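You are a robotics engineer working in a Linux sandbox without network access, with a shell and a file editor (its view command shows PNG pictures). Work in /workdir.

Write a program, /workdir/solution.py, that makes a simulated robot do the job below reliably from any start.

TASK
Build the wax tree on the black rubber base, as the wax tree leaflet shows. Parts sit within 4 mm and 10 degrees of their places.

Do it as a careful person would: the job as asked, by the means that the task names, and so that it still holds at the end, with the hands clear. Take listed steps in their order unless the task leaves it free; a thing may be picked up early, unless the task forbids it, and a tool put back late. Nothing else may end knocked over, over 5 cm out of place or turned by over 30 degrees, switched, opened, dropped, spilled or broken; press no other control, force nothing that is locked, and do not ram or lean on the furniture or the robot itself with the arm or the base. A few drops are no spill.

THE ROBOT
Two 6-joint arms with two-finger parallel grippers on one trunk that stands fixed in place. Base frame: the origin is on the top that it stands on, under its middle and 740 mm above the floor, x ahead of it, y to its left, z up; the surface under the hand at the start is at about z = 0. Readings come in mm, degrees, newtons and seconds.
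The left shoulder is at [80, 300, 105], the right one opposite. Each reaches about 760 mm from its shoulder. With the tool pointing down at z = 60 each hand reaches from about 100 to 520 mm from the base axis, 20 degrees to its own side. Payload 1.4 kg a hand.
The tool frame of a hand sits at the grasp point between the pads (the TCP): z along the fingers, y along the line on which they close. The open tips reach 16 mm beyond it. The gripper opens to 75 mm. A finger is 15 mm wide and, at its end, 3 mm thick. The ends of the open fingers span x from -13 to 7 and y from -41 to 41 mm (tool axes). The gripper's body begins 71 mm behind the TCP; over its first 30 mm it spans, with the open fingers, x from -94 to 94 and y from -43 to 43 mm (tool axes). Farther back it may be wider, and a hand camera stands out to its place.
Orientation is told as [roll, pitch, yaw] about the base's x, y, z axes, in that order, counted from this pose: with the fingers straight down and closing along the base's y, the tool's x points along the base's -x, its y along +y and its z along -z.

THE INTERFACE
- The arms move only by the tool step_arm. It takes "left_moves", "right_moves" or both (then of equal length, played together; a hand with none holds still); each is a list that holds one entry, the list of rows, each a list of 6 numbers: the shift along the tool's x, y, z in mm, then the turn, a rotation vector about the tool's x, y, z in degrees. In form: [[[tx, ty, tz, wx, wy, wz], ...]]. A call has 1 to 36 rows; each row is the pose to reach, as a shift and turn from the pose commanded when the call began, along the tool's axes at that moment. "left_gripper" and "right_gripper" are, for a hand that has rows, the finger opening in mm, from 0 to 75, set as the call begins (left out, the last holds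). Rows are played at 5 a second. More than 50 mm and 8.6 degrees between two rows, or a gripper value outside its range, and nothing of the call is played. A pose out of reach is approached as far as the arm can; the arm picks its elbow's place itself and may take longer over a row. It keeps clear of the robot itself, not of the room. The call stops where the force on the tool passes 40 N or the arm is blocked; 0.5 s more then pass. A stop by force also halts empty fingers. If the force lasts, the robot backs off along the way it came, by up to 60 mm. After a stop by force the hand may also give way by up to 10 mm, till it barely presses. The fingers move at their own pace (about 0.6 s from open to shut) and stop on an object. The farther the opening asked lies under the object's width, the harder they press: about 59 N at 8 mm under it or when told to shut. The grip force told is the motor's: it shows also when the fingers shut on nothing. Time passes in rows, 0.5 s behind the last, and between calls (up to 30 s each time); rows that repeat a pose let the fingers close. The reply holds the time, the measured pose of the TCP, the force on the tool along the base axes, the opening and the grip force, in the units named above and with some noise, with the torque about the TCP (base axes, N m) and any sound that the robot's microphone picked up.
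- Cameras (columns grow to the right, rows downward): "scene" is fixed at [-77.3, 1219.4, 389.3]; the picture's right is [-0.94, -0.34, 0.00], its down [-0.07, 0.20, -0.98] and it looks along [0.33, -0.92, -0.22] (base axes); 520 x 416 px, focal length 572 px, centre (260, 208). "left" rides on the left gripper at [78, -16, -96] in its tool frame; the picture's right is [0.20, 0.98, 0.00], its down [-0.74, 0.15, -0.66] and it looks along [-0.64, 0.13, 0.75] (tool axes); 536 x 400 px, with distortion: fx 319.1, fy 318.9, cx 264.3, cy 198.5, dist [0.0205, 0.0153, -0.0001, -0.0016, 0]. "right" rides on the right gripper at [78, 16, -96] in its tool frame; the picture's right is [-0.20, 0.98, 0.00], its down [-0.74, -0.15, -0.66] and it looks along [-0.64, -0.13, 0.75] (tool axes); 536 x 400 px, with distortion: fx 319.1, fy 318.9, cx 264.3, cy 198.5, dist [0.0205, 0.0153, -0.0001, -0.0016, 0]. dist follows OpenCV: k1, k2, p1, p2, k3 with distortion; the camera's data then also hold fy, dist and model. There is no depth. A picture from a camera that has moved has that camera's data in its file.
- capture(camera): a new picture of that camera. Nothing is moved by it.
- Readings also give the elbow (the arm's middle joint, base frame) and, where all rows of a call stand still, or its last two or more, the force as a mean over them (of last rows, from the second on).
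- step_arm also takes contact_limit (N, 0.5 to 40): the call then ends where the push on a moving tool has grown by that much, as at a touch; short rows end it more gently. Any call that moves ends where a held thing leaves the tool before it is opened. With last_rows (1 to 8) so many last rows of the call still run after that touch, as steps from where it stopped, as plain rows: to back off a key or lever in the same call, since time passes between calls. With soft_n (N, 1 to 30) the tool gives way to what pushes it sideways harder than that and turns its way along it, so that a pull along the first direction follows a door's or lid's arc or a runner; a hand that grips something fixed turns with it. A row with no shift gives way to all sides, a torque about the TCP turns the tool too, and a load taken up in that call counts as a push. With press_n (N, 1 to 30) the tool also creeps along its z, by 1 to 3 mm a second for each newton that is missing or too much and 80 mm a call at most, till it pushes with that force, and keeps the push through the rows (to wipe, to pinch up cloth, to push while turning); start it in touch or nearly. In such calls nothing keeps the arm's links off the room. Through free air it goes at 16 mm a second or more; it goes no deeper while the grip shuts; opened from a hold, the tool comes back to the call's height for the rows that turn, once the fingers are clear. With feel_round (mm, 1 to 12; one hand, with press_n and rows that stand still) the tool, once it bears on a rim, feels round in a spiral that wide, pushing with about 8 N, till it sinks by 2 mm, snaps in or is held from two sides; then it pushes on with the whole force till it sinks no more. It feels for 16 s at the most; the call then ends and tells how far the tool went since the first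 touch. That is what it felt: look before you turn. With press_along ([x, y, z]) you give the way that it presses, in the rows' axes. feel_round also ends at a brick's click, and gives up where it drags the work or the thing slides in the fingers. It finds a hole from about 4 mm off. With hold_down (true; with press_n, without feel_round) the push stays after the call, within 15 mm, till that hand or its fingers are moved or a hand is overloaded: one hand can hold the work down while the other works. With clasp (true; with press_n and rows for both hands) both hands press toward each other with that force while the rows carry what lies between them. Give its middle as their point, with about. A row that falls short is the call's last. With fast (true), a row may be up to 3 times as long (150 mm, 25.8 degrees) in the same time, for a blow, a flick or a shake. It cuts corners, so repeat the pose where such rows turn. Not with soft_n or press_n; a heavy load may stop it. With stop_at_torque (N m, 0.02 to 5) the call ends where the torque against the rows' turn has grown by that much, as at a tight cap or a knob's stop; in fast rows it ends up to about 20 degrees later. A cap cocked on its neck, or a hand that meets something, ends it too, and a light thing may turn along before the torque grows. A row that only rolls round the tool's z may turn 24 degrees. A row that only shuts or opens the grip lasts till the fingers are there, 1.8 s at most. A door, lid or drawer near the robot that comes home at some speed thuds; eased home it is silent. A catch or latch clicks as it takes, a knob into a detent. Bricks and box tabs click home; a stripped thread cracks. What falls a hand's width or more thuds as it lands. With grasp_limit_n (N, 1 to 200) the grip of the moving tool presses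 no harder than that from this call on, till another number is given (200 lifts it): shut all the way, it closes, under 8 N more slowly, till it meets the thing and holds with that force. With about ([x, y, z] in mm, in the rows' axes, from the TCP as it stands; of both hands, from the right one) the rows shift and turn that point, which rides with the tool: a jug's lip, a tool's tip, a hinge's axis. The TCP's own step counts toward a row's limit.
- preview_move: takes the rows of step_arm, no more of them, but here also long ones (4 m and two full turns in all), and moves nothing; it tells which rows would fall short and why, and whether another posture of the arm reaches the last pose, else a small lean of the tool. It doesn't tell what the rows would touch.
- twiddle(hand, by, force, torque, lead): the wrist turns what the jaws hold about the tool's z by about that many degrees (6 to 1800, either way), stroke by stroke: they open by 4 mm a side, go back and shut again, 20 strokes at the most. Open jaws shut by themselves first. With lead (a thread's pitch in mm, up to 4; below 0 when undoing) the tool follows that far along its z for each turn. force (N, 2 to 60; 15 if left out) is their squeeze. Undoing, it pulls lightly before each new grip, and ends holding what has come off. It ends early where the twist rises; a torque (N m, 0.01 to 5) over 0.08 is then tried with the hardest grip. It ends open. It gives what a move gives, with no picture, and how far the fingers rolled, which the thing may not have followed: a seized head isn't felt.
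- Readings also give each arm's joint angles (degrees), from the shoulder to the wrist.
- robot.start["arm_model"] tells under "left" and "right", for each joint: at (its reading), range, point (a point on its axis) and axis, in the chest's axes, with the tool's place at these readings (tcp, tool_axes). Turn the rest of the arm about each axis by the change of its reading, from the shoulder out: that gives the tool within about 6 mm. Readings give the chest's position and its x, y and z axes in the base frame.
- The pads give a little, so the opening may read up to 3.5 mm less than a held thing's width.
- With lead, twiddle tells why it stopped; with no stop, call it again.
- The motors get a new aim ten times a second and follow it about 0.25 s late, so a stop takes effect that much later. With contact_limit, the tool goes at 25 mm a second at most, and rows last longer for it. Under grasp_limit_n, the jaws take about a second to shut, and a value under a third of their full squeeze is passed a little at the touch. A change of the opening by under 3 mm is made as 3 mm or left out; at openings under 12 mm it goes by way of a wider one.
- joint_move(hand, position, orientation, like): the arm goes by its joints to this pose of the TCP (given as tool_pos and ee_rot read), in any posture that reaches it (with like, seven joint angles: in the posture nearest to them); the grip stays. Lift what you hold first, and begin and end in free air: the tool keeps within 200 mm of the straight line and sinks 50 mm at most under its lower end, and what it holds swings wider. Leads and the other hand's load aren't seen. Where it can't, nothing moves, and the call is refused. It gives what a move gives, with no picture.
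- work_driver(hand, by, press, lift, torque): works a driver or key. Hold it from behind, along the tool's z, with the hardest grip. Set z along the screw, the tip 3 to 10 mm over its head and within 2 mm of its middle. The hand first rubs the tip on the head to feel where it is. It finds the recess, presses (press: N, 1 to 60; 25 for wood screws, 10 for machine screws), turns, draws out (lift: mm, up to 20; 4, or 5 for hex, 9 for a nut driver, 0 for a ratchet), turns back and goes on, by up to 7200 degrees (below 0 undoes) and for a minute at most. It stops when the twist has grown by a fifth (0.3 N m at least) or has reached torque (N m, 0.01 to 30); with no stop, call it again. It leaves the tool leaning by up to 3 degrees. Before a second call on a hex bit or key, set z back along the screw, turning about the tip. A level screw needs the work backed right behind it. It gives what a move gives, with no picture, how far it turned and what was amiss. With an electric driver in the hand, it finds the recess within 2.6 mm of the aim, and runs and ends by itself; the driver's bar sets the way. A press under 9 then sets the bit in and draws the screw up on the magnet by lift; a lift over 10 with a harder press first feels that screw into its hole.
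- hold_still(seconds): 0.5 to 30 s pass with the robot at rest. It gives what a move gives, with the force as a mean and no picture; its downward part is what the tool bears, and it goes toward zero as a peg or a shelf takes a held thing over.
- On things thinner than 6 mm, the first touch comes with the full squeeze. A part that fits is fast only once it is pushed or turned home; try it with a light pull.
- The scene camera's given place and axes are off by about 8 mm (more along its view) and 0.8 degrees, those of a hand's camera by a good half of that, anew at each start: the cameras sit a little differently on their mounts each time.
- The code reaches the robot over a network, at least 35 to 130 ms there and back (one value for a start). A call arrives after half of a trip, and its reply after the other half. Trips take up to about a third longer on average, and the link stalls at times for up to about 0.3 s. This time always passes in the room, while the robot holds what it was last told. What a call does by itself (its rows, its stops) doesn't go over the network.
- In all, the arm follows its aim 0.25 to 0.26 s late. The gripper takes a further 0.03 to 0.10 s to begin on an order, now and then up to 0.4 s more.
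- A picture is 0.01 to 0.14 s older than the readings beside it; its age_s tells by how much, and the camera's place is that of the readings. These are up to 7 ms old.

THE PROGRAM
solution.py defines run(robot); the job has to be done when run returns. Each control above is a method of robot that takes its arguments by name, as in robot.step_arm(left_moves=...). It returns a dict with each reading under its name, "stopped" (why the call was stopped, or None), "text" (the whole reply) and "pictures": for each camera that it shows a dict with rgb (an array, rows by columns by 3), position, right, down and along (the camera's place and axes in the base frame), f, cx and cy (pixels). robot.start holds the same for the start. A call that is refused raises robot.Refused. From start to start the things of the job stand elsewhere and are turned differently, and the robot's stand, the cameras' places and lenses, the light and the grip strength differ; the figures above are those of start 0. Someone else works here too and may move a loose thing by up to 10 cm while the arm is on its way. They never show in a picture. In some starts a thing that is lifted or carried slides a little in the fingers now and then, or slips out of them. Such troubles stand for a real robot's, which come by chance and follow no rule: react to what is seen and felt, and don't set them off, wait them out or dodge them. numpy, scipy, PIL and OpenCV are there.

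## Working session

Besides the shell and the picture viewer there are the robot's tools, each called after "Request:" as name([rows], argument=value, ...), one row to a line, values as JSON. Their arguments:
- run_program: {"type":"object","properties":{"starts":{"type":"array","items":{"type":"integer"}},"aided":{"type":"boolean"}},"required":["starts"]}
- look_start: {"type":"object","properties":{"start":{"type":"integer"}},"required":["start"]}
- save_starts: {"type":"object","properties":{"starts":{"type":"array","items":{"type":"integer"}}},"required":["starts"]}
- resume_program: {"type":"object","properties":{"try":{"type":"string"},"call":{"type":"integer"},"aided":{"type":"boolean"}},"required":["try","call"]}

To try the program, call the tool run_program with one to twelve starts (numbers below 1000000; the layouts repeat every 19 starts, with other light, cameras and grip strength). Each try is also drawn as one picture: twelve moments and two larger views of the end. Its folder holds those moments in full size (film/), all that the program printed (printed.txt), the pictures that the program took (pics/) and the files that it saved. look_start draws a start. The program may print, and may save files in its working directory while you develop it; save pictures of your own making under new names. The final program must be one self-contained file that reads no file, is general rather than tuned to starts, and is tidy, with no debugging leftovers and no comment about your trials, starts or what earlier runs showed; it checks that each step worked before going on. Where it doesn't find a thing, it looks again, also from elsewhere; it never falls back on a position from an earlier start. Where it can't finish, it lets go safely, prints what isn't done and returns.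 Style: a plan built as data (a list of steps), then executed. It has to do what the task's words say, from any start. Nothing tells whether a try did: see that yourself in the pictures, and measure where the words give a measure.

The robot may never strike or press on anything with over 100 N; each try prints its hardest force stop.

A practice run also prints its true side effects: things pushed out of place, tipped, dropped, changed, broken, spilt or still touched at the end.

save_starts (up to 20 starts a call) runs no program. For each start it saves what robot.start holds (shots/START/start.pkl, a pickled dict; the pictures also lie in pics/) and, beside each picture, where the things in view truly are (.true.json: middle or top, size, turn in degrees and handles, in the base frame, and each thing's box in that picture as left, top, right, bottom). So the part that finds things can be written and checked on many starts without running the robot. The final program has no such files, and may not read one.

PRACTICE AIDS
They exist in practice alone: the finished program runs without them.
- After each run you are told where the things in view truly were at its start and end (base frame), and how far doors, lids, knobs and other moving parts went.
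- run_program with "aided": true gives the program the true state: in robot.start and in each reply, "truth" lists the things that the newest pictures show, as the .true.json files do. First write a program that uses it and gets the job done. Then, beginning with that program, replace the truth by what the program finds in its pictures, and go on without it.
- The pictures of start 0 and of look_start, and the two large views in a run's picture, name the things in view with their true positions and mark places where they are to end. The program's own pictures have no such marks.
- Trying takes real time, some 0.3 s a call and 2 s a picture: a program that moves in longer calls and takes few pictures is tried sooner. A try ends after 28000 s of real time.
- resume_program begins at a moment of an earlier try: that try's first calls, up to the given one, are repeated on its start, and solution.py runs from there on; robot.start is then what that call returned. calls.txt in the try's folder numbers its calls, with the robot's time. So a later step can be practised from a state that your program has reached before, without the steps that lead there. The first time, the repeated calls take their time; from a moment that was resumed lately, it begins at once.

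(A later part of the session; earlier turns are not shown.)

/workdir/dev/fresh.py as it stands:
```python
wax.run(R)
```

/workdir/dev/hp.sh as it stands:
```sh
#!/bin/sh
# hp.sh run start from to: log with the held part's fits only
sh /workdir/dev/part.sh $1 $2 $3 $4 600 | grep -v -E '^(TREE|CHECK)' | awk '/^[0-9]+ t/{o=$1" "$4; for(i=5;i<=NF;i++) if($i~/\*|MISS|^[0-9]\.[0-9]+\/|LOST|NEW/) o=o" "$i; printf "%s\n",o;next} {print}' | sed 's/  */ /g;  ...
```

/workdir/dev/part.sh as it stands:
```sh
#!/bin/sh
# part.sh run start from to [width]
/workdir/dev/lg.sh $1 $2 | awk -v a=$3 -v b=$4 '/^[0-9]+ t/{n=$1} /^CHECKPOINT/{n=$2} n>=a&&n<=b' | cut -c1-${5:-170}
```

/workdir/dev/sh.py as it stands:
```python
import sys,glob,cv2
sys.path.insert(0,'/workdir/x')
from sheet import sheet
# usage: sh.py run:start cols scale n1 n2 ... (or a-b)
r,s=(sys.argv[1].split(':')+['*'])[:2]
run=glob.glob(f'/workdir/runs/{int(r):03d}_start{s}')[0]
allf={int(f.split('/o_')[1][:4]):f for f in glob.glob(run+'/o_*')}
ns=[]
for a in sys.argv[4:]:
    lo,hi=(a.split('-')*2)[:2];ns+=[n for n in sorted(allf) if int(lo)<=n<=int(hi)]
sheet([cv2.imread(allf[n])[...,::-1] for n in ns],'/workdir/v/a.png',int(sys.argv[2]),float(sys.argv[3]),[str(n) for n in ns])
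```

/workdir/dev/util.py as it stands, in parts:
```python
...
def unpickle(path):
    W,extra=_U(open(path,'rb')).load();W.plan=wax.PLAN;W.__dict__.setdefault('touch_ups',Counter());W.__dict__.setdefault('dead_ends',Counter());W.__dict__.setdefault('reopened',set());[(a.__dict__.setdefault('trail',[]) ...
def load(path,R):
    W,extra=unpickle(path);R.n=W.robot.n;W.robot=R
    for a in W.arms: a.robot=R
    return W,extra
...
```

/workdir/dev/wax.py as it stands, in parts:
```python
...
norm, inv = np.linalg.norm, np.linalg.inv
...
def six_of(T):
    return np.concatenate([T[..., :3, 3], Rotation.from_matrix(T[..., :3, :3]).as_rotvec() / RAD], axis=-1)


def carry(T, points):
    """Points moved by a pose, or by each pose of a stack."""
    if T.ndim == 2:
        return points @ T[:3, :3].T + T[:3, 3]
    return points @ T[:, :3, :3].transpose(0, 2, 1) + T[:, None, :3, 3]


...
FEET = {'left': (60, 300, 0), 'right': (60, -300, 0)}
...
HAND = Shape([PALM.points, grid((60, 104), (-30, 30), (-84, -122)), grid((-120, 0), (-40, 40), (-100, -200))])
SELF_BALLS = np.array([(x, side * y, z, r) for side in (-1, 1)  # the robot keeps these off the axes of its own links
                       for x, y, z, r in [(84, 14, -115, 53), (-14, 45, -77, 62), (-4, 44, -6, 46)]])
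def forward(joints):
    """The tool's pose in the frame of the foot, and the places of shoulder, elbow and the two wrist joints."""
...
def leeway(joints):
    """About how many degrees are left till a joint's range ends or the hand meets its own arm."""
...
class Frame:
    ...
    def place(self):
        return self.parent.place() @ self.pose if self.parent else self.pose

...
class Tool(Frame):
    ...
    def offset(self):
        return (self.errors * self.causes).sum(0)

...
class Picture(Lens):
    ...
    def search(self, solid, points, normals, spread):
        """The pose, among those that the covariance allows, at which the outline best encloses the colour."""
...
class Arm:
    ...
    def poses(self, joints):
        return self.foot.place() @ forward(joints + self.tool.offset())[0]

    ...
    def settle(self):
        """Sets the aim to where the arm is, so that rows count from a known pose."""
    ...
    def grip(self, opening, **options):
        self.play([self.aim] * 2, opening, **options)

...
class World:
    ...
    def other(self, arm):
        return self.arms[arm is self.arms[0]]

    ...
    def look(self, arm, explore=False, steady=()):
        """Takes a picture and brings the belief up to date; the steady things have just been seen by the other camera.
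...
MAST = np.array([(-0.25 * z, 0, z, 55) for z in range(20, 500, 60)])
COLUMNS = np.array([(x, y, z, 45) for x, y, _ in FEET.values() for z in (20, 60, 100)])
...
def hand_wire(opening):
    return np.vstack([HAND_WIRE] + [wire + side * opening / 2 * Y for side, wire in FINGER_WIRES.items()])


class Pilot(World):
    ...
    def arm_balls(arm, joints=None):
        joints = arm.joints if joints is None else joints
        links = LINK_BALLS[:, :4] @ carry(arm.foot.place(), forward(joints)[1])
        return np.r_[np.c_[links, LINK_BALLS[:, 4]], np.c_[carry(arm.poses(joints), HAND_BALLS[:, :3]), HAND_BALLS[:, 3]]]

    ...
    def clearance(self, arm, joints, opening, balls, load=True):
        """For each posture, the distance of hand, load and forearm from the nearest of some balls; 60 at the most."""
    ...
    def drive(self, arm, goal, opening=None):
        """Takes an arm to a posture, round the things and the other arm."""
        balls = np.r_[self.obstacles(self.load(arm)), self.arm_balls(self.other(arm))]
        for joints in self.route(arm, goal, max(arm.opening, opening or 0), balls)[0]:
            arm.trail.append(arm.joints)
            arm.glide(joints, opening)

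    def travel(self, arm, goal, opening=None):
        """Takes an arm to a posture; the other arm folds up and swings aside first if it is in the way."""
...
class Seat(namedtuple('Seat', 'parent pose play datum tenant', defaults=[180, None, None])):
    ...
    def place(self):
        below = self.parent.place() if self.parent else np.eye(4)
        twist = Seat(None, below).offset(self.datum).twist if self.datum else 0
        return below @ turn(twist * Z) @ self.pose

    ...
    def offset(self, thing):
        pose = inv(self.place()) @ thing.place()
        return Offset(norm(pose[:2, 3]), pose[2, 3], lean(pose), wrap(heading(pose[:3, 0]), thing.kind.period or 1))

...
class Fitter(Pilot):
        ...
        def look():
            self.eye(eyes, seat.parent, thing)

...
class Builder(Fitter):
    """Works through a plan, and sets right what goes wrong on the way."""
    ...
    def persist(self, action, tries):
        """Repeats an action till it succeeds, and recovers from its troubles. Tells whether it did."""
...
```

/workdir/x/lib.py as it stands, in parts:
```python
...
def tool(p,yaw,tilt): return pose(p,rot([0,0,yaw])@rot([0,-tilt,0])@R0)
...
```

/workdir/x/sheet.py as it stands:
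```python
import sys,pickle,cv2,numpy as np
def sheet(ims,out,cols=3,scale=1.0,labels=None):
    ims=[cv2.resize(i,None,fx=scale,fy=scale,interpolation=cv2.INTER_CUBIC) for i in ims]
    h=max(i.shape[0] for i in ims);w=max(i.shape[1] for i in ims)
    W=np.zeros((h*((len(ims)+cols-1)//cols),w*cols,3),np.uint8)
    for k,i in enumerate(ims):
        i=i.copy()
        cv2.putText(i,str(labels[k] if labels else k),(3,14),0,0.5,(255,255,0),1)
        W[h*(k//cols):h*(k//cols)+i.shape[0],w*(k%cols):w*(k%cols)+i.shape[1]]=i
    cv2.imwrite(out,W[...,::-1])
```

```bash
cd /workdir/dev; cp fresh.py fresh_plain.py; cat > probe.py <<'E'
import re,pickle
W=Builder(R,PLAN)
for arm in W.arms:
    arm.settle();W.look(arm,explore=True)
W.persist(W.take_stock,3)
L,Rr=W.arms;rng=np.random.default_rng(1);data=[];shown=[0]
def first(arm,rows,R=R,shown=shown,re=re):
    moves=six_of(inv(forward(arm.aim)[0])@forward(rows)[0])
    try: t=R.preview_move(**{arm.side+'_moves':[moves.tolist()]})['text']
    except R.Refused as e:
        print('refused',e);return None,None
    m=re.search(r'\(row (\d+): ([^;)]*)',t)
    if m and shown[0]<6: shown[0]+=1;print('TEXT',t[:500])
    return (int(m[1])-1,m[2]) if m else (None,None)
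def probe(arm,goal,first=first,data=data,W=W):
    rows=np.linspace(arm.aim,goal,37)[1:]
    i,why=first(arm,rows)
    if i is None: data.append((arm.side,goal,W.other(arm).joints,None,arm.opening));return
    if i==0: return
    r2=np.r_[np.linspace(arm.aim,rows[i-1],25)[1:],np.linspace(rows[i-1],rows[i],13)[1:]]
    j,why=first(arm,r2)
    if j is not None: data.append((arm.side,r2[j],W.other(arm).joints,why,arm.opening,goal-arm.aim))
W.travel(Rr,ALOFT,75);W.travel(L,TUCKED+40*SWING,75)
cand=rng.uniform(LOWEST+8,HIGHEST-8,(200000,6));cand=cand[leeway(cand)>5]
P=forward(cand)[0][:,:3,3]+FEET['right']
near=cand[(np.abs(P[:,1])<140)&(P[:,0]<170)&(P[:,0]>-60)&(P[:,2]>0)&(P[:,2]<420)]
for q in near[:260]: probe(Rr,q)
PL=forward(VIEWS)[0][:,:3,3]+FEET['left']
vs=VIEWS[(np.abs(PL[:,1]-30)<100)&(PL[:,0]>200)&(PL[:,0]<400)&(PL[:,2]>150)&(PL[:,2]<280)]
for k,v in enumerate(vs[rng.permutation(len(vs))[:10]]):
    try: W.drive(L,v,75)
    except Trouble as e: print(e);continue
    Rr.grip(75 if k%2 else 6)
    c=L.tool.place()@np.r_[0,0,-60,1]
    near=cand[norm(P-c[:3],axis=1)<110]
    for q in near[rng.permutation(len(near))[:40]]: probe(Rr,q)
pickle.dump(data,open('probe.pkl','wb'));print('DONE',len(data))
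E
cp probe.py fresh.py
```

```text
(no output)
```

Request:
run_program(starts=[62], aided=true)

```text
start 62: the program ran to its end; ended at 201 s after 1055 calls; force stops 0; side effects: none; picture: runs/042_start62/film.png
truly, at the start (base frame, mm): rubber sprue base middle [339.0, -26.0, 13.0], turned 97.0 degrees; wax sprue button middle [128.0, -169.0, 21.0], turned 70.0 degrees; wax runner wheel middle [152.0, 191.0, 29.0], turned 18.0 degrees; wax ring pattern middle [257.0, -242.0, 24.0], turned -90.0 degrees; wax ring pattern middle [303.0, -242.0, 24.0], turned -90.0 degrees; wax ring pattern middle [349.0, -242.0, 24.0], turned -90.0 degrees; wax ring pattern middle [395.0, -242.0, 24.0], turned -90.0 degrees; wax ring pattern middle [441.0, -243.0, 24.0], turned -90.0 degrees; wax runner wheel middle [285.0, 278.0, 29.0], turned -67.0 degrees; wax crescent pattern middle [304.0, -192.0, 20.0], turned -90.0 degrees; wax crescent pattern middle [350.0, -192.0, 20.0], turned -90.0 degrees; wax crescent pattern middle [396.0, -192.0, 20.0], turned -90.0 degrees; wax crescent pattern middle [442.0, -193.0, 20.0], turned -90.0 degrees; wax runner wheel middle [489.0, 296.0, 29.0], turned -104.0 degrees; wax drop pattern middle [249.0, 126.0, 24.0], turned -89.0 degrees; wax drop pattern middle [433.0, 128.0, 24.0], turned -89.0 degrees
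truly, at the end (base frame, mm): rubber sprue base middle [339.0, -26.0, 13.0], turned 97.0 degrees; wax sprue button middle [128.0, -169.0, 21.0], turned 70.0 degrees; wax runner wheel middle [152.0, 191.0, 29.0], turned 18.0 degrees; wax ring pattern middle [257.0, -242.0, 24.0], turned -90.0 degrees; wax ring pattern middle [303.0, -242.0, 24.0], turned -90.0 degrees; wax ring pattern middle [349.0, -242.0, 24.0], turned -90.0 degrees; wax ring pattern middle [395.0, -242.0, 24.0], turned -90.0 degrees; wax ring pattern middle [441.0, -243.0, 24.0], turned -90.0 degrees; wax runner wheel middle [285.0, 278.0, 29.0], turned -67.0 degrees; wax crescent pattern middle [304.0, -192.0, 20.0], turned -90.0 degrees; wax crescent pattern middle [350.0, -192.0, 20.0], turned -90.0 degrees; wax crescent pattern middle [442.0, -193.0, 20.0], turned -90.0 degrees; wax runner wheel middle [489.0, 296.0, 29.0], turned -104.0 degrees; wax drop pattern middle [249.0, 126.0, 24.0], turned -89.0 degrees; wax drop pattern middle [433.0, 128.0, 24.0], turned -89.0 degrees; wax star pattern middle [308.0, -312.0, 24.0], turned 64.0 degrees
```

```bash
cd /workdir/dev; cp fresh_plain.py fresh.py; grep -E '^(TEXT|DONE|refused|Traceback)' ../runs/042_start62/printed.txt | cut -c1-400 | head -12; cat > t7.py <<'E'
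from util import *
D=pickle.load(open('../runs/042_start62/probe.pkl','rb'))
print(Counter(d[3] for d in D))
def geo(side,q):
    T,k=forward(np.array(q,float));f=np.array(FEET[side])
    return carry(T,SELF_BALLS[:,:3])+f,k+f,T[:3,3]+f
for d in [d for d in D if d[3] and 'other arm' in d[3]][:45]:
    a,ka,_=geo('right',d[1]);b,kb,_=geo('left',d[2]);G=cdist(a,b)-SELF_BALLS[:,3:]-SELF_BALLS[:,3]
    i,j=np.unravel_index(G.argmin(),G.shape)
    la=np.vstack([np.linspace(ka[i],ka[i+1],20) for i in range(3)]);lb=np.vstack([np.linspace(kb[i],kb[i+1],20) for i in range(3)])
    print(round(d[4]),i,j,'%.0f'%G.min(),'| %.0f %.0f %.0f'%((cdist(a,lb)-SELF_BALLS[:,3:]).min(),(cdist(b,la)-SELF_BALLS[:,3:]).min(),cdist(la,lb).min()))
E
OMP_NUM_THREADS=1 python3 t7.py
```

```text
TEXT right hand would fall short: row 31, 32, 33, 34, 35, 36 (row 31: the arm would meet the robot's body; short by 14.0 mm and 2.0 degrees; no clear posture reaches the last pose from here)
TEXT right hand would fall short: row 29, 30, 31, 32, 33, 34, 35, 36 (row 29: the arm would meet the robot's body; short by 4.0 mm and 0.0 degrees; no clear posture reaches the last pose from here; it does with the tool turned by [-11.0, 10.0, 4.0] degrees about the base axes)
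TEXT right hand would fall short: row 30, 31, 32, 33, 34, 35, 36 (row 30: the arm would meet the robot's body; short by 19.0 mm and 4.0 degrees; no clear posture reaches the last pose from here)
TEXT right hand would fall short: row 26, 27, 28, 29, 30, 31, 32, 33, 34, 35, 36 (row 26: the arm would meet the robot's body; short by 3.0 mm and 1.0 degrees; no clear posture reaches the last pose from here; it does with the tool turned by [-13.0, 4.0, 7.0] degrees about the base axes)
TEXT right hand would fall short: row 35, 36 (row 35: the arm would meet the robot's body; short by 13.0 mm and 3.0 degrees; no clear posture reaches the last pose from here)
TEXT right hand would fall short: row 30, 31, 32, 33, 34, 35, 36 (row 30: the arm would meet the robot's body; short by 4.0 mm and 1.0 degrees; no clear posture reaches the last pose from here; it does with the tool turned by [7.0, -12.0, -27.0] degrees about the base axes)
DONE 655
Counter({None: 336, 'the arm would meet the other arm': 242, "the arm would meet the robot's body": 76, 'joint 4, 5 at its end (1 is at the shoulder': 1})
75 4 0 112 | 116 150 142
75 1 0 122 | 124 152 141
7 0 1 -93 | 36 55 126
7 3 4 -103 | 43 51 117
7 1 1 -73 | 55 82 170
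7 1 1 -94 | 70 40 145
7 4 1 -98 | 62 48 122
7 2 1 -85 | -10 119 206
7 0 1 -82 | -1 72 151
7 0 1 -34 | -3 115 182
7 4 1 -64 | 26 42 177
7 4 2 -86 | 105 42 171
7 1 1 -72 | 11 72 189
7 1 1 -91 | -29 63 132
75 4 1 -20 | 104 100 154
75 1 1 -94 | 69 7 170
75 5 1 -50 | 2 103 195
75 3 1 -4 | 96 94 124
75 3 1 -63 | 49 95 121
75 3 1 -27 | 56 117 217
75 4 1 -12 | 77 122 144
75 4 1 -75 | 56 -6 143
75 5 1 -61 | 57 131 202
75 5 1 -63 | 67 115 175
75 4 1 -66 | 56 96 202
75 4 1 -78 | 24 -3 140
75 3 1 -64 | 26 95 105
75 5 1 -33 | 26 127 166
75 5 1 -5 | 79 128 165
75 5 1 -11 | 105 144 191
75 5 1 -23 | 74 177 217
75 3 1 -74 | 13 11 154
75 5 1 -49 | 33 101 188
75 1 1 -82 | 56 3 157
75 5 1 -28 | 41 154 174
75 5 1 -25 | 69 156 200
75 5 2 -65 | 96 83 200
75 1 1 -21 | 80 79 128
75 4 1 -31 | 86 85 142
75 5 1 -51 | 60 161 194
6 4 1 -97 | 50 62 159
6 4 4 -13 | 33 137 120
6 4 4 -13 | 56 108 113
6 2 1 -64 | -2 76 149
6 4 4 -74 | 12 58 155
```

```bash
cd /workdir/dev; cat > t7.py <<'E'
from util import *
D=pickle.load(open('../runs/042_start62/probe.pkl','rb'))
W,_=unpickle('../runs/041_start62/ck_1140.pkl');L,Rr=W.arms
for a in W.arms: print(a.tool.offset(),six_of(inv(a.stand)@a.foot.place()))
q,p=np.array([53,15.7,85,74,-30,87.]),np.array([-18,0,104,48,-49,54.])
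print('case',W.clearance(L,p[None],75,W.arm_balls(Rr,q),False),W.clearance(Rr,q[None],6,W.arm_balls(L,p),False))
for a in W.arms: a.tool.errors[:]=0;a.foot.pose=a.stand
print('case nominal',W.clearance(L,p[None],75,W.arm_balls(Rr,q),False),W.clearance(Rr,q[None],6,W.arm_balls(L,p),False))
c=np.array([(W.clearance(L,d[2][None],75,W.arm_balls(Rr,d[1]),False)[0],W.clearance(Rr,d[1][None],d[4],W.arm_balls(L,d[2]),False)[0],d[4]) for d in D if d[3] and 'other arm' in d[3]])
for m in c[:,2]<20,c[:,2]>20:
  print(np.percentile(c[m,0],[0,10,25,50,75,90,95,98,100]),np.percentile(c[m,1],[0,10,25,50,75,90,95,98,100]))
B=[d for d in D if d[3] and 'body' in d[3]]
for d in B:
    T=Rr.poses(d[1]);w=carry(T,hand_wire(75));k=carry(T,SELF_BALLS[:,:3]);i=(norm(k[:,:2],axis=1)-SELF_BALLS[:,3]).argmin()
    print('%.0f lee %.0f'%(W.clearance(Rr,d[1][None],75,np.r_[MAST,COLUMNS],False)[0],leeway(d[1])),T[:3,3].round(),i,k[i].round(),round(norm(k[i,:2])-SELF_BALLS[i,3]),w[norm(w[:,:2],axis=1).argmin()].round())
E
OMP_NUM_THREADS=1 python3 t7.py
```

```text
[-0.08  0.99  0.44  2.54  0.41 -0.43] [ 1.64  1.73 -2.01 -0.28 -1.59  0.  ]
[-0.33  0.12  0.88  2.6   1.72 -1.55] [ 0.2  -1.08 -1.77  0.   -0.75 -0.  ]
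case [46.23] [49.29]
case nominal [45.51] [36.23]
[-62.65 -50.87 -42.85 -30.04 -22.95 -16.3  -11.95  -4.67   8.58] [-63.05 -54.14 -43.55 -25.76 -11.91  -1.68   4.38   8.21  16.33]
[-60.74 -42.51 -28.8  -12.69  -1.24  10.67  15.42  24.66  37.13] [-56.44 -40.59 -27.84 -11.18   0.04  15.29  20.84  26.33  42.25]
-44 lee 31 [ 59.  64. 374.] 4 [-11.  40. 426.] -21 [ -5.  -6. 546.]
-26 lee 25 [112.  39. 122.] 4 [ 72. -41. 134.] 21 [  0. -13. 160.]
-21 lee 27 [-22. -29. 172.] 2 [ 12.  -1. 172.] -34 [  2.   4. 188.]
-30 lee 30 [ 181. -102.   48.] 1 [139. -50. 109.] 86 [  5.   2. 144.]
-12 lee 13 [ 28.  12. 166.] 5 [ -8.  -1. 189.] -38 [  3.  -1. 214.]
-24 lee 29 [163.  19.   8.] 4 [124. -41.  64.] 69 [ -9.   0. 165.]
-46 lee 33 [158.  72.  28.] 4 [101.   4.  46.] 39 [-15.  14. 174.]
-63 lee 37 [179. -19.  85.] 1 [117.   7. 145.] 55 [  2. -13. 196.]
-41 lee 45 [ -2.  76. 119.] 0 [ -8. -53. 182.] 1 [  3. -15. 298.]
-20 lee 19 [ 62. 114. 118.] 4 [ 21.  35. 132.] -21 [ 12.  -4. 241.]
13 lee 12 [ 90. -77.  99.] 2 [  56. -105.  108.] 73 [ 48. -83. 112.]
-7 lee 14 [ 37. -17.  68.] 5 [47. 26. 76.] 8 [23. 20. 77.]
-63 lee 16 [ 77.  32. 280.] 1 [ 19.  33. 349.] -24 [ -2.  -9. 407.]
-32 lee 15 [162.  -6.  43.] 4 [72. -5. 49.] 10 [  3.   7. 157.]
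-47 lee 30 [132.  69. 205.] 4 [ 51.  31. 199.] -3 [ -9.  -7. 331.]
-37 lee 27 [ 50. -55. 128.] 5 [  9. -40. 124.] -5 [ -5.  -1. 197.]
-44 lee 29 [112.   5. 138.] 4 [ 42. -33. 181.] -9 [ -3.   1. 152.]
-28 lee 19 [163.  49.  96.] 3 [ 29.   5. 117.] -23 [  7.   3. 103.]
-3 lee 24 [ 40. -50.  87.] 5 [53. -8. 94.] 8 [30. -8. 89.]
-21 lee 33 [103.  38.  79.] 4 [ 85. -17. 148.] 25 [  7.  -3. 178.]
-29 lee 16 [-33.  54. 326.] 4 [  0. -25. 356.] -37 [ -2.   1. 313.]
-31 lee 20 [166.  74.  64.] 0 [29. 69. 25.] 21 [ 11. -10.  95.]
-32 lee 11 [127. -56.  76.] 4 [ 41. -72.  98.] 20 [ -8.  -6. 181.]
-39 lee 22 [139. 121.  12.] 4 [116.  34.   5.] 58 [ 7.  4. 34.]
-71 lee 9 [ 61. 114. 360.] 4 [ 29.  32. 380.] -19 [ -3.  -6. 436.]
-49 lee 30 [125. -63.  92.] 4 [ 50. -93. 131.] 44 [-10.   3. 137.]
-20 lee 29 [ 48.  41. 296.] 4 [ 14. -35. 262.] -24 [ -4.   7. 266.]
-17 lee 26 [58. 82. 38.] 4 [57.  5. 85.] -5 [31.  7. 62.]
-29 lee 55 [ 89.  77. 141.] 3 [ -1. -19. 195.] -34 [  9.  -5. 219.]
-37 lee 56 [72. 93. 82.] 3 [ 11.  -9. 161.] -38 [  5.  -3. 176.]
-2 lee 14 [79. 45. 52.] 5 [46. 15. 57.] 2 [44. 20. 75.]
2 lee 15 [61. -4. 68.] 5 [ 62.   6. 111.] 17 [44. 15. 99.]
-32 lee 30 [ -5.  24. 273.] 5 [-43.   2. 272.] -3 [-30. -13. 262.]
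-26 lee 18 [178. -32.  78.] 3 [ 35. -29.  75.] -7 [ 17. -10.  72.]
-22 lee 22 [ 60. -59.  83.] 4 [ 42. -68. 171.] 19 [  0.   0. 181.]
-61 lee 34 [ 16. 133. 334.] 1 [ 28.  46. 352.] -9 [ -1.  16. 396.]
-27 lee 13 [  73. -131.   40.] 1 [104. -59.  85.] 57 [ -6.   1. 219.]
-37 lee 31 [ 88. 136. 267.] 3 [ 40.   3. 242.] -13 [ -8.   7. 348.]
-0 lee 29 [50. -5. 31.] 5 [55. 26. 63.] 15 [35. 28. 49.]
-26 lee 25 [162.  71.  50.] 4 [129. -12.  62.] 68 [  9. -11. 179.]
-21 lee 11 [-37.  61. 150.] 1 [ 44.  28. 124.] -10 [  5.  12. 118.]
-27 lee 18 [ 62. -33. 159.] 4 [ -7. -17. 216.] -44 [ -2.   2. 198.]
-49 lee 19 [101.  86. 157.] 4 [ 54.  15. 126.] -6 [ -6.   9. 133.]
-23 lee -10 [  41. -194. -103.] 5 [  85. -185.  -99.] 158 [  70. -166.  -98.]
-19 lee 23 [177. -44.  88.] 3 [ 35. -22.  79.] -11 [20. -1. 77.]
-25 lee 39 [ 16. 101. 260.] 4 [ 14.  12. 249.] -43 [ -0. -11. 369.]
-33 lee 16 [139.   2. 124.] 4 [ 66. -28. 169.] 10 [  1.   8. 136.]
-29 lee 47 [ 78.  94. 128.] 3 [  3.  -7. 197.] -46 [ -7.   1. 209.]
-32 lee 39 [-15. 124. 356.] 4 [-29.  42. 390.] -11 [ -2.  11. 387.]
-37 lee 33 [ 17.  98. 291.] 1 [ 32.  18. 331.] -25 [ -2.   2. 315.]
-47 lee 37 [117.  75. 122.] 4 [ 32.  48. 132.] -4 [-12.  13. 181.]
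-65 lee 36 [119.  67. 114.] 4 [ 61.  -2. 117.] -1 [  1.   4. 120.]
-34 lee 30 [134. 140. 106.] 0 [19. 74. 52.] 23 [ -5.  -5. 143.]
-48 lee 25 [187. -83.  56.] 4 [ 97. -86.  68.] 68 [-5. 16. 58.]
-50 lee 30 [122.  30. 129.] 4 [ 54. -30. 129.] -1 [  6.   6. 115.]
-32 lee 41 [ 71. 125. 206.] 3 [  2.   0. 191.] -51 [ -3.   2. 164.]
13 lee 20 [ 94. -99. 119.] 1 [ 61. -85. 202.] 43 [  4. -68. 189.]
-72 lee 34 [128.  58. 208.] 4 [ 69.  -8. 227.] 8 [  5.   1. 178.]
-40 lee 45 [ 88.  83. 200.] 3 [-19.   2. 249.] -34 [  1.   0. 264.]
12 lee 14 [ 61. -60.  32.] 5 [ 48. -68.  74.] 37 [ 34. -54.  65.]
-33 lee 45 [ 70. 102. 210.] 3 [-13. -10. 240.] -37 [  2.  -4. 260.]
-7 lee 5 [ 129. -158.  -60.] 2 [  89. -152.  -40.] 130 [  96. -132.  -45.]
-35 lee 27 [210. -29.  26.] 4 [120. -31.  22.] 61 [ 5.  4. 85.]
-12 lee 35 [165.  93.  77.] 3 [39. 26. 65.] -6 [ 14.  15. 184.]
-31 lee 16 [177. -91.  84.] 4 [ 94. -55.  81.] 47 [ -8.  -5. 157.]
-51 lee 31 [128.  80. 260.] 4 [ 58.  31. 233.] 3 [ 19. -29. 253.]
-14 lee 38 [143.  89.  92.] 3 [ 36.  -5. 110.] -17 [ 21.   3. 106.]
-21 lee 14 [ 48. -64.  72.] 4 [ 51.  -2. 137.] -11 [ 25.  -2. 119.]
-35 lee 25 [ 59.  26. 230.] 1 [ 25.   7. 311.] -36 [ -7.  -3. 328.]
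-49 lee 19 [-23. 126. 359.] 4 [ -0.  46. 323.] -16 [ 14.  14. 415.]
-8 lee 11 [ 24. -63. 116.] 5 [ 36. -20. 115.] -5 [ 13. -21. 113.]
-49 lee 32 [163. -31.  70.] 1 [109.  16. 125.] 49 [ -5.  12. 106.]
-53 lee 33 [88. 72. 95.] 0 [-19.   6. 163.] -33 [  3.   2. 174.]
-17 lee -4 [  80. -160.  -44.] 2 [  55. -173.   -9.] 135 [  57. -149.   -8.]
-30 lee 25 [ 15.  70. 106.] 4 [ -2.  32. 186.] -30 [  7.   9. 181.]
-45 lee 15 [106. -63. 148.] 1 [ 79. -29. 227.] 22 [ -0.  -2. 215.]
```

```bash
cd /workdir; sh dev/hp.sh 41 62 240 330 230 | head -100; sh dev/hp.sh 24 25 1150 1158 200; sh dev/hp.sh 24 25 1228 1240 200
```

```text
240 r
 error [-0.54 2.8 -0.09 -0.61 -0.18 -0.44]
 nudge [0.61 0. 0. 0. 0. 0. ] got [ 0.22 0.09 -0.02 0.01 0.01 -0. ]
242 r
 error [-0.38 1.88 -0.07 -0.62 -0.2 -0.5 ]
 nudge [0.4 0. 0. 0. 0. 0.09] got [ 0.12 0.02 -0.01 0.04 -0. -0.04]
244 r
 grip (0,) 7.9 28.6
246 r ri*1.00/33/1
 glide right [ 6. -7. 117. 67. 24. -85.] err [-0.39 -0.28 0.31 0.12 0.06 -0.01] [ 288. -247. 95.] F [ 0.4 -1.1 0.1]
248 r ri*1.00/50/3
in hand [-0.06 -0.06 0.1 0.6 -0.14 -1.4 ]
 !! 250 step_arm {'stopped': 'stopped in row 4 (right hand): the held thing left the tool; the commanded pose is now the measured one', 'stopped in row 4 (right hand)': 'the held thing left the tool; the commanded pose is now the 
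 !! 250 ["right joints allow a turn about the tool's z of: [210.0, -30.0]", 'stopped in row 4 (right hand): the held thing left the tool; the commanded pose is now the measured one']
 glide right [ 40. 28. 67. 74. 22. -67.] err [-28.99 -29.97 42.17 -5.69 1.05 -15.23] [ 310. -223. 106.] F [-0.5 -0.2 0.3]
Trying again: the right arm was stopped: stopped in row 4 (right hand): the held thing left the tool; the commanded pose is now the measured one.
252 l
 grip (0,) 0.0 41.9
254 r
 glide right [ 16. -16. 105. 82. 4. -23.] err [-0.15 0.23 -0.36 0.27 0.31 -0.28] [ 227. -256. 177.] F [ 0.3 0.2 -0.3]
256 r 0.95/61/0 NEW
 glide right [ 20. -5. 108. 71. -7. 48.] err [ 0.09 0.2 -0.3 -0.17 -0.04 -0.11] [ 275. -209. 128.] F [-0.5 0.3 0.3]
258 r
choose cost 65 relay 2.9 s
PICK 258 right ring(279.2,-339.1,10.0 y-137 l89.7 e2 m0) width 37.66772754434828 tilt 94
 glide right [ -5. -15. 125. 53. 4. -22.] err [ 0.55 0.11 -0.2 -0.12 -0.06 0.55] [ 278. -319. 84.] F [ 0.3 1.2 -0.4]
260 r
 glide right [ -4. -12. 131. 45. 3. -21.] err [ 0.22 0.1 -0.06 -0.13 0.14 0.22] [ 279. -319. 51.] F [ 0.8 -0.3 -0.9]
262 r
 glide right [ -4. -10. 136. 38. 3. -21.] err [-0.06 0.04 -0.29 0.52 0.15 0.13] [ 277. -320. 23.] F [0. 0.3 0.7]
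264 r
 error [ 2.68 -1.26 -2.59 -0.14 -0.78 0.06]
 nudge [ 0. 1.15 -0. -0.51 0. -1.2 ] got [ 0.08 1.41 0.03 -0.67 -0.02 -1.52]
266 r
 grip (0,) 36.4 27.1
268 r ri*0.92/135/1
 glide right [ -4. -12. 126. 52. 3. -23.] err [ 0.07 0.22 -0.02 -0.18 -0.01 -0.01] [ 279. -321. 72.] F [ 1.2 -0.4 0.4]
270 r ri*0.97/136/1 0.99/76/62
in hand [-0.62 -0.49 -0.6 0.43 -0.84 0.82]
 glide right [ -4. -15. 123. 58. 3. -18.] err [ 0.01 -0.46 0.27 -0.12 0.08 -0.18] [ 266. -318. 97.] F [-1.6 0.5 -0.3]
 glide right [ 35. -15. 119. 56. 6. -35.] err [-0.25 0.29 0.41 -0.77 0.35 -0.2 ] [ 258. -168. 112.] F [0.8 0.4 0.7]
 glide right [ 73. -17. 130. 57. 12. -64.] err [-0.14 0.12 0.08 0.26 0.39 -0.45] [ 115. -114. 63.] F [ 0.2 -0.7 0.6]
274 r ri*0.99/138/7
 glide right [ 73. -14. 139. 46. 12. -64.] err [-0.05 -0.03 -0.07 0.27 0.09 -0.16] [ 116. -114. 21.] F [-0.4 0.7 0.1]
 grip ((39.699999999999996),) 39.2 0.1
 grip ((48.4),) 48.2 0.1
 glide right [ 73. -17. 128. 60. 12. -65.] err [-0.13 0.36 -0.29 -0.28 0.06 -0.23] [ 117. -110. 76.] F [-0.3 0.5 0.1]
279 r
choose cost 19 9.9 s
PICK 279 right ring(131.9,-102.2,10.6 y8 l89.9 e5 m0) width 6 tilt 57
 glide right [-68. -28. 110. 84. 0. 0.] err [ 0.22 0.03 -0.2 0.18 -0.12 0.49] [ 111. -424. 185.] F [ 0.2 0.7 -0.8]
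 glide right [118. -33. 125. 81. -34. -95.] err [ 0.1 -0.1 0.21 -0.76 -0.07 -0.09] [ 100. -116. 183.] F [ 0.3 0.3 -0.3]
 glide right [118. -33. 148. 58. -34. -95.] err [ 0.12 -0.26 0.16 0.42 -0.18 0.5 ] [ 104. -121. 84.] F [-0.5 0.5 0.5]
285 r
 glide right [118. -32. 155. 49. -34. -96.] err [ 0.09 -0.28 -1.87 3.52 0.19 -0.77] [ 105. -121. 59.] F [-0.8 -2.8 11.3]
287 r
 !! 288 ["right hand out of reach, approached as far as the arm can: row 2 (row 2: the arm would meet the robot's body; short by 13.0 mm and 1.0 degrees)", "right joints allow a turn about the tool's z of: [90.0, 0.0]"]
 glide right [118. -27. 160. 39. -34. -95.] err [ 0.06 -4.67 -7.62 13.84 0.44 -0.98] [ 105. -121. 59.] F [ 0.6 -0.9 5.7]
Trying again: the right arm fell short.
290 l
 glide right [118. -35. 143. 64. -34. -96.] err [ 0.19 -0.11 -0.23 0.04 0.02 -0.07] [ 103. -119. 105.] F [0. 1.4 0.5]
292 r
choose cost 57 10.5 s
PICK 292 right ring(132.2,-101.7,10.6 y-45 l89.8 e6 m0) width 6 tilt 57
 glide right [118. -35. 148. 58. -34. -96.] err [ 0.31 0.04 -0.31 0.69 0.01 0.27] [ 103. -119. 85.] F [0.3 0. 1. ]
294 r
 !! 295 ["right hand out of reach, approached as far as the arm can: row 4 (row 4: the arm would meet the robot's body; short by 7.0 mm and 0.0 degrees)", "right joints allow a turn about the tool's z of: [90.0, 0.0]"]
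 glide right [118. -32. 155. 48. -34. -96.] err [ 0.24 -0.91 -1.94 4.28 0.05 0.42] [ 106. -123. 61.] F [-2.9 -2.6 8.2]
296 r
 !! 297 ["right hand out of reach, approached as far as the arm can: row 1 (row 1: the arm would meet the robot's body; short by 5.0 mm and 2.0 degrees)", "right joints allow a turn about the tool's z of: [90.0, 0.0]"]
 glide right [118. -27. 160. 39. -34. -96.] err [ 0.34 -5.66 -7.39 14.07 0.31 0.24] [ 105. -123. 60.] F [ 0.8 -0.4 4. ]
Trying again: the right arm fell short.
299 l
 glide right [118. -35. 143. 65. -34. -95.] err [ 0.1 -0.07 -0.36 0.07 0.06 -0.13] [ 103. -121. 107.] F [ 1.3 0.6 -0.8]
301 r
choose cost 62 relay 13.2 s
PICK 301 right ring(132.2,-101.7,10.5 y-42 l89.7 e6 m0) width 23.43121827876623 tilt -90
 glide right [118. -34. 120. 85. -34. -96.] err [-0.23 -0.19 0.42 -0.6 -0.09 -0.57] [ 102. -119. 205.] F [ 0.3 -0.1 -0.8]
 glide right [ 40. -28. 110. 84. 0. 0.] err [ 0.05 0.43 -0.3 0.03 0.07 0.19] [ 158. -211. 185.] F [0.1 0.6 0.8]
 glide right [ 42. -17. 128. 67. -1. 89.] err [ 0.11 0.09 0.13 -0.4 -0.04 -0.11] [ 170. -142. 84.] F [-0.2 -0.2 0.8]
 glide right [ 62. -17. 128. 67. -1. 89.] err [ 0.22 0.71 -0.57 0.08 0.09 0.3 ] [ 109. -112. 84.] F [1. 0.5 1.3]
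307 r
 glide right [ 62. -16. 134. 59. -1. 89.] err [-0.06 0.05 0.17 -0.07 0.08 0.19] [ 108. -115. 50.] F [-0.3 0.6 -1. ]
309 r
 glide right [ 62. -14. 140. 51. -1. 89.] err [ 0.07 0.22 -0.11 0.25 0.22 0.29] [ 107. -116. 22.] F [ 0.3 0.1 -0.7]
311 r
 error [ 2.3 1.64 -2.18 0.64 -0.56 0.09]
 nudge [ 0. 1.02 -0. -0.5 -0.38 0. ] got [-0.02 0.79 0.04 -0.54 -0.4 0.03]
313 r 0.93/113/28
 grip (0,) 7.2 43.1
315 r
 glide right [ 62. -16. 129. 65. -2. 90.] err [-0.19 -0.04 -0. -0.16 0.09 -0.24] [ 109. -114. 74.] F [-0.9 -0.1 -0.3]
317 r
in hand [ 0.35 -0.2 -0.05 0.08 0.18 2.29]
 glide right [ 42. -17. 128. 66. -1. 89.] err [ 0.13 0.07 0.27 -0.22 -0.41 -0.16] [ 171. -143. 82.] F [-0.1 0.1 -0.1]
 glide right [ 75. 7. 110. 60. -1. 10.] err [-0.08 0.18 -0.23 -0.27 0.43 -0.05] [118. -52. 64.] F [0.7 1.9 0.6]
320 r riMISS
 glide right [ 75. 10. 117. 50. -1. 10.] err [ 0.04 -0.17 0.5 -0.26 0.08 0.1 ] [118. -57. 21.] F [-0.5 -0.3 -0.7]
 grip ((10.5),) 10.4 0.1
 grip ((19.2),) 19.4 0.0
1151 l
 glide left [10. 22. 67. 66. 0. 0.] err [-0.12 -0.58 -0.01 -0.13 0.19 -0.12] [465. 365. 177.] F [-0.5 -0.1 -0.9]
1153 l
 glide left [-19. 23. 53. 66. 11. -25.] err [-0.13 -0.04 -0.13 0.12 0.07 -0.04] [487. 156. 241.] F [ 1.2 -1. 1.2]
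 glide left [-19. 38. 53. 66. 11. -25.] err [-0.08 -0.15 0.58 -0.57 -0.01 0.04] [508. 149. 122.] F [-4. 1.1 -2.3]
1156 l
 !! 1157 ['left hand out of reach, approached as far as the arm can: row 4 (row 4: the arm would meet the other arm; short by 15.0 mm and 2.0 degrees)', "left joints allow a turn about the tool's z of
 glide left [-30. 39. 51. 84. 8. -48.] err [ 7.15 -0.3 1.66 -9.53 1.59 11.99] [466. 120. 122.] F [-1.4 1.4 -0.9]
Trying again: the left arm fell short.
1229 l
 glide left [ 12. 14. 77. 74. -20. 52.] err [-0.06 0.28 -0.5 0.23 0.17 -0.12] [408. 341. 174.] F [0.4 0.1 0.2]
1231 l
 glide left [50. 22. 67. 66. 0. 0.] err [ 0. -0.17 0.13 -0.41 0.18 -0.18] [328. 613. 170.] F [-1. -1.7 -1.3]
1233 l
 glide left [32. 36. 57. 62. 0. 0.] err [-0.1 -0.41 0.69 -0.41 0.07 -0.49] [461. 544. 121.] F [-1.2 -0.6 0.1]
1235 l
 glide left [ 1. 19. 66. 63. 0. -0.] err [-0.09 0.26 0. 0.34 -0.24 -0.59] [477. 299. 196.] F [0.9 0.1 0.5]
 !! 1237 ['left hand out of reach, approached as far as the arm can: row 9 (row 9: the arm would meet the other arm; short by 13.0 mm and 2.0 degrees)', "left joints allow a turn about the tool's z of
 glide left [-30. 22. 67. 66. 0. 0.] err [ 2.06 -0.23 -0.33 -0.02 -0.5 0.19] [420. 101. 175.] F [-0.7 0.1 0.2]
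1238 l
 !! 1239 ['left hand out of reach, approached as far as the arm can: row 1 (row 1: the arm would meet the other arm; short by 9.0 mm and 1.0 degrees)', "left joints allow a turn about the tool's z of:
 glide left [-30. 38. 53. 66. -11. 25.] err [ 2.27 -15.58 13. 0.3 10.42 -23.83] [421. 101. 170.] F [-0.1 1. -0.8]
Trying again: the left arm fell short.
```

```bash
cd /workdir; ls runs/041_start62/film; cd dev; OMP_NUM_THREADS=1 python3 sh.py 41:62 2 0.6 279 285 287 320
```

```text
00_0s.png
01_57s.png
02_108s.png
03_189s.png
04_293s.png
05_467s.png
06_766s.png
07_945s.png
08_1168s.png
09_1439s.png
10_1783s.png
11_2081s.png
```

View /workdir/runs/041_start62/film.png

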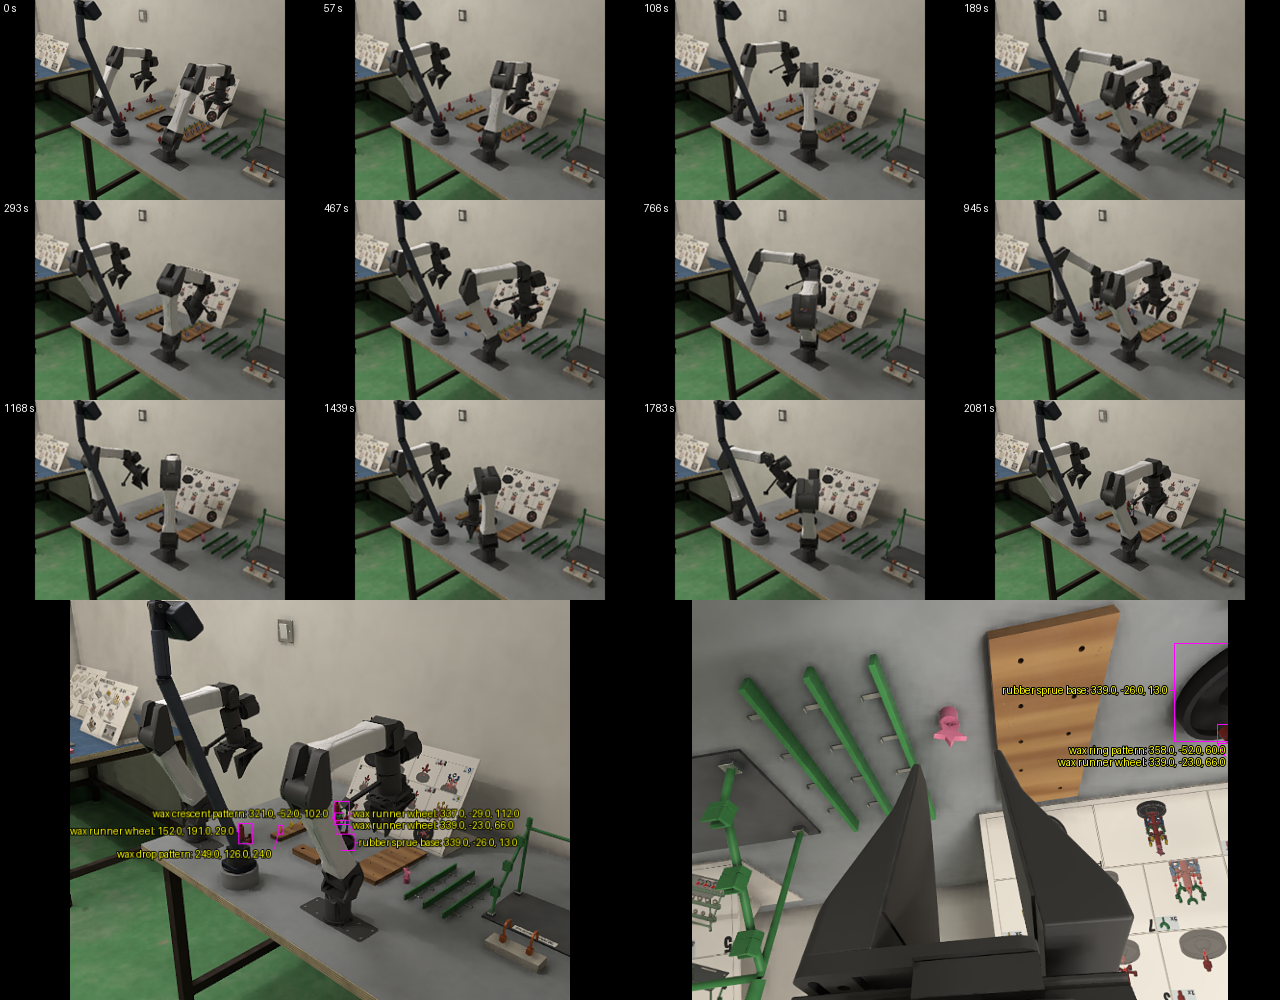

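View /workdir/v/a.png

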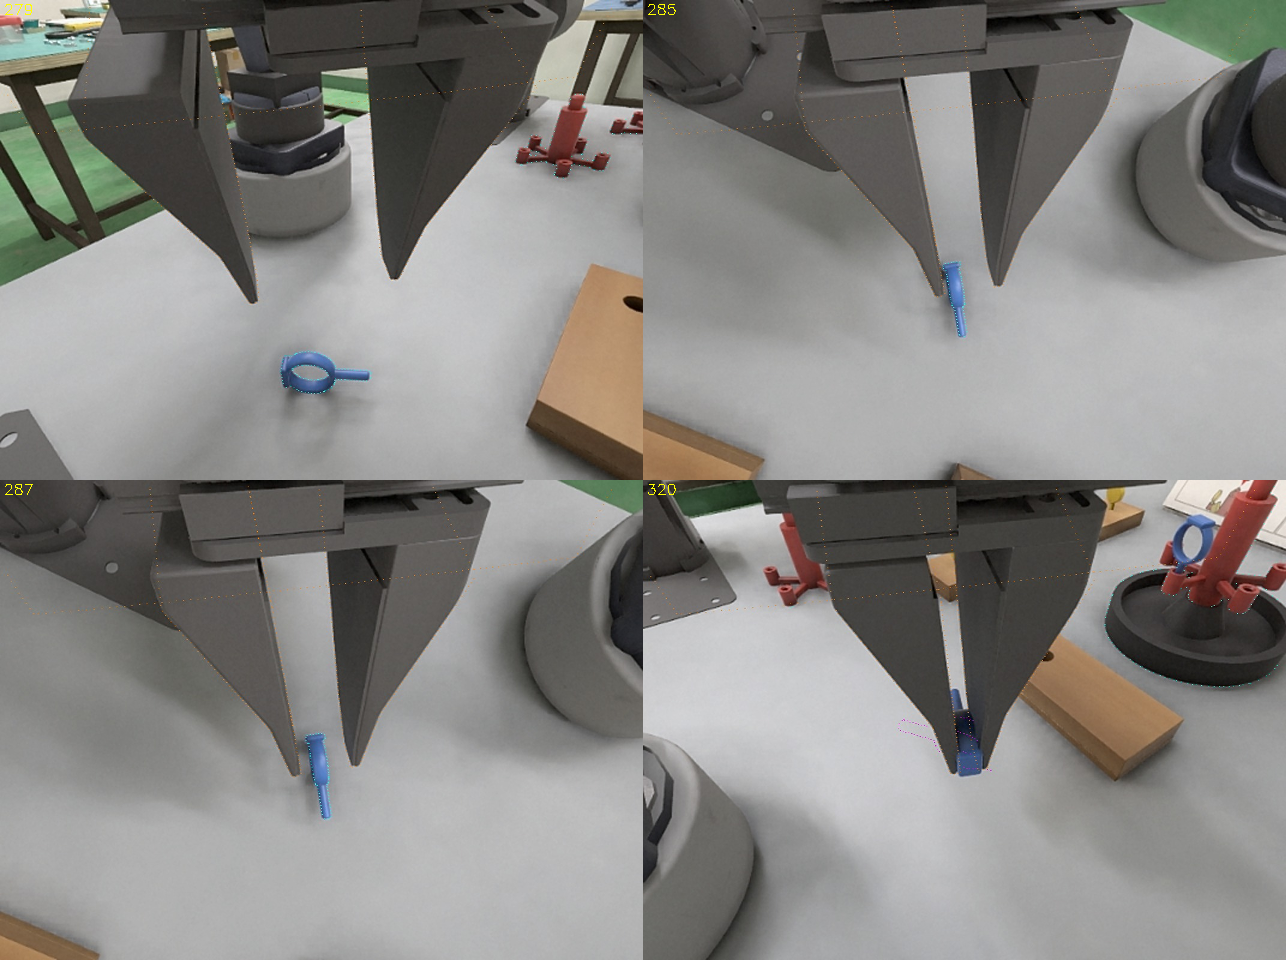

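```bash
cd /workdir/dev; cat > t7.py <<'E'
from util import *
W,_=unpickle('../runs/041_start62/ck_279.pkl');L,Rr=W.arms
for q in [118,-32.3,153.1,52.5,-34,-96.7],[118,-27,160,39,-34,-95]:
  q=np.array(q,float);T=Rr.poses(q)
  print('lee',leeway(q),[W.clearance(Rr,q[None],18,b[None],False)[0].round() for b in np.r_[MAST,COLUMNS]])
  print(carry(T,HAND.points).round()[::2]);print(carry(Rr.foot.place(),forward(q)[1]).round());print(carry(T,SELF_BALLS[:,:3]).round())
E
OMP_NUM_THREADS=1 python3 t7.py; cd ..; sh dev/hp.sh 30 53 536 548 200;
```

```text
lee 12.219964260494331 [np.float64(54.0), np.float64(60.0), np.float64(60.0), np.float64(60.0), np.float64(60.0), np.float64(60.0), np.float64(60.0), np.float64(60.0), np.float64(60.0), np.float64(60.0), np.float64(60.0), np.float64(18.0), np.float64(19.0), np.float64(14.0)]
[[  55.  -89.  111.]
 [ -21. -142.   64.]
 [ -35. -151.   90.]
 [  35. -101.  147.]
 [  92.  -93.  162.]
 [ 126. -142.  163.]
 [ 122.  -71.  186.]
 [ 156. -121.  187.]
 [ -44. -177.   76.]
 [   2. -243.   78.]
 [  38. -118.  142.]
 [  84. -184.  144.]]
[[  49. -284.  103.]
 [ 113. -408.  327.]
 [   0. -195.  252.]
 [  -3. -188.  179.]]
[[ 103. -103.  201.]
 [  36. -114.  115.]
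 [  77.  -89.   61.]
 [ 119. -126.  202.]
 [  88. -188.  117.]
 [ 127. -162.   63.]]
lee 12.69517101952178 [np.float64(50.0), np.float64(59.0), np.float64(52.0), np.float64(60.0), np.float64(60.0), np.float64(60.0), np.float64(60.0), np.float64(60.0), np.float64(60.0), np.float64(60.0), np.float64(60.0), np.float64(24.0), np.float64(17.0), np.float64(23.0)]
[[  56.  -87.   77.]
 [ -21. -137.   30.]
 [ -36. -147.   56.]
 [  37. -100.  112.]
 [  94.  -94.  126.]
 [ 127. -144.  126.]
 [ 125.  -74.  151.]
 [ 158. -124.  150.]
 [ -45. -172.   41.]
 [  -1. -239.   40.]
 [  39. -117.  107.]
 [  83. -184.  106.]]
[[  49. -284.  103.]
 [ 102. -390.  339.]
 [   1. -195.  215.]
 [  -3. -186.  142.]]
[[ 106. -106.  165.]
 [  37. -112.   80.]
 [  77.  -87.   26.]
 [ 121. -129.  165.]
 [  87. -188.   79.]
 [ 125. -160.   25.]]
536 r
 error [ 8.83 10.58 -7.36 2.21 -1.17 0.38]
 nudge [ 0. 3.57 0. -2.68 0. 0. ] got [ 0.08 1.79 -1.22 0.96 -0.2 0.5 ]
538 r
Trying again: the right hand does not come to rest at its goal.
539 l
 glide right [ 50. -12. 126. 66. -1. -49.] err [-0.18 0.15 0.28 -0.49 -0.07 -0.09] [ 197. -189. 73.] F [-0.6 0.7 0.4]
541 r
choose cost 121 relay 2.0 s
PICK 541 right crescent(214.0,-177.0,2.3 y-45 l69.0 e5 m0) width 18.28761141841119 tilt 56
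 glide right [ 68. -32. 140. 67. -15. -108.] err [ 0.42 -0.01 0.26 0.06 -0.07 0.27] [ 192. -187. 84.] F [-0.3 0. 0.1]
543 r
 glide right [ 68. -31. 147. 59. -15. -108.] err [ 0.11 0.25 -0.01 -0.01 -0.06 0.38] [ 193. -187. 51.] F [-0.2 -0.6 -0.1]
545 r 0.84/103/26
 !! 546 ["right hand out of reach, approached as far as the arm can: row 2 (row 2: the arm would meet the robot's body; short by 4.0 mm and 0.0 degrees)", "right joints allow a turn about the tool's z
 glide right [ 68. -28. 153. 51. -15. -108.] err [ 0.14 -0.51 -2.27 3.65 -0.05 -0.02] [ 193. -187. 34.] F [ 0. -0.5 2. ]
547 r
 error [ 4.31 9.03 -9.11 3.02 -1.18 -0.07]
 !! 548 ["right hand out of reach, approached as far as the arm can: row 1 (row 1: the arm would meet the robot's body; short by 4.0 mm and 1.0 degrees)", "right joints allow a turn about the tool's z
 nudge [ 0. 0. 2.86 -4. -0.19 0. ] got [-0.03 0.01 -0.01 -0.62 -0.02 -0. ]
```

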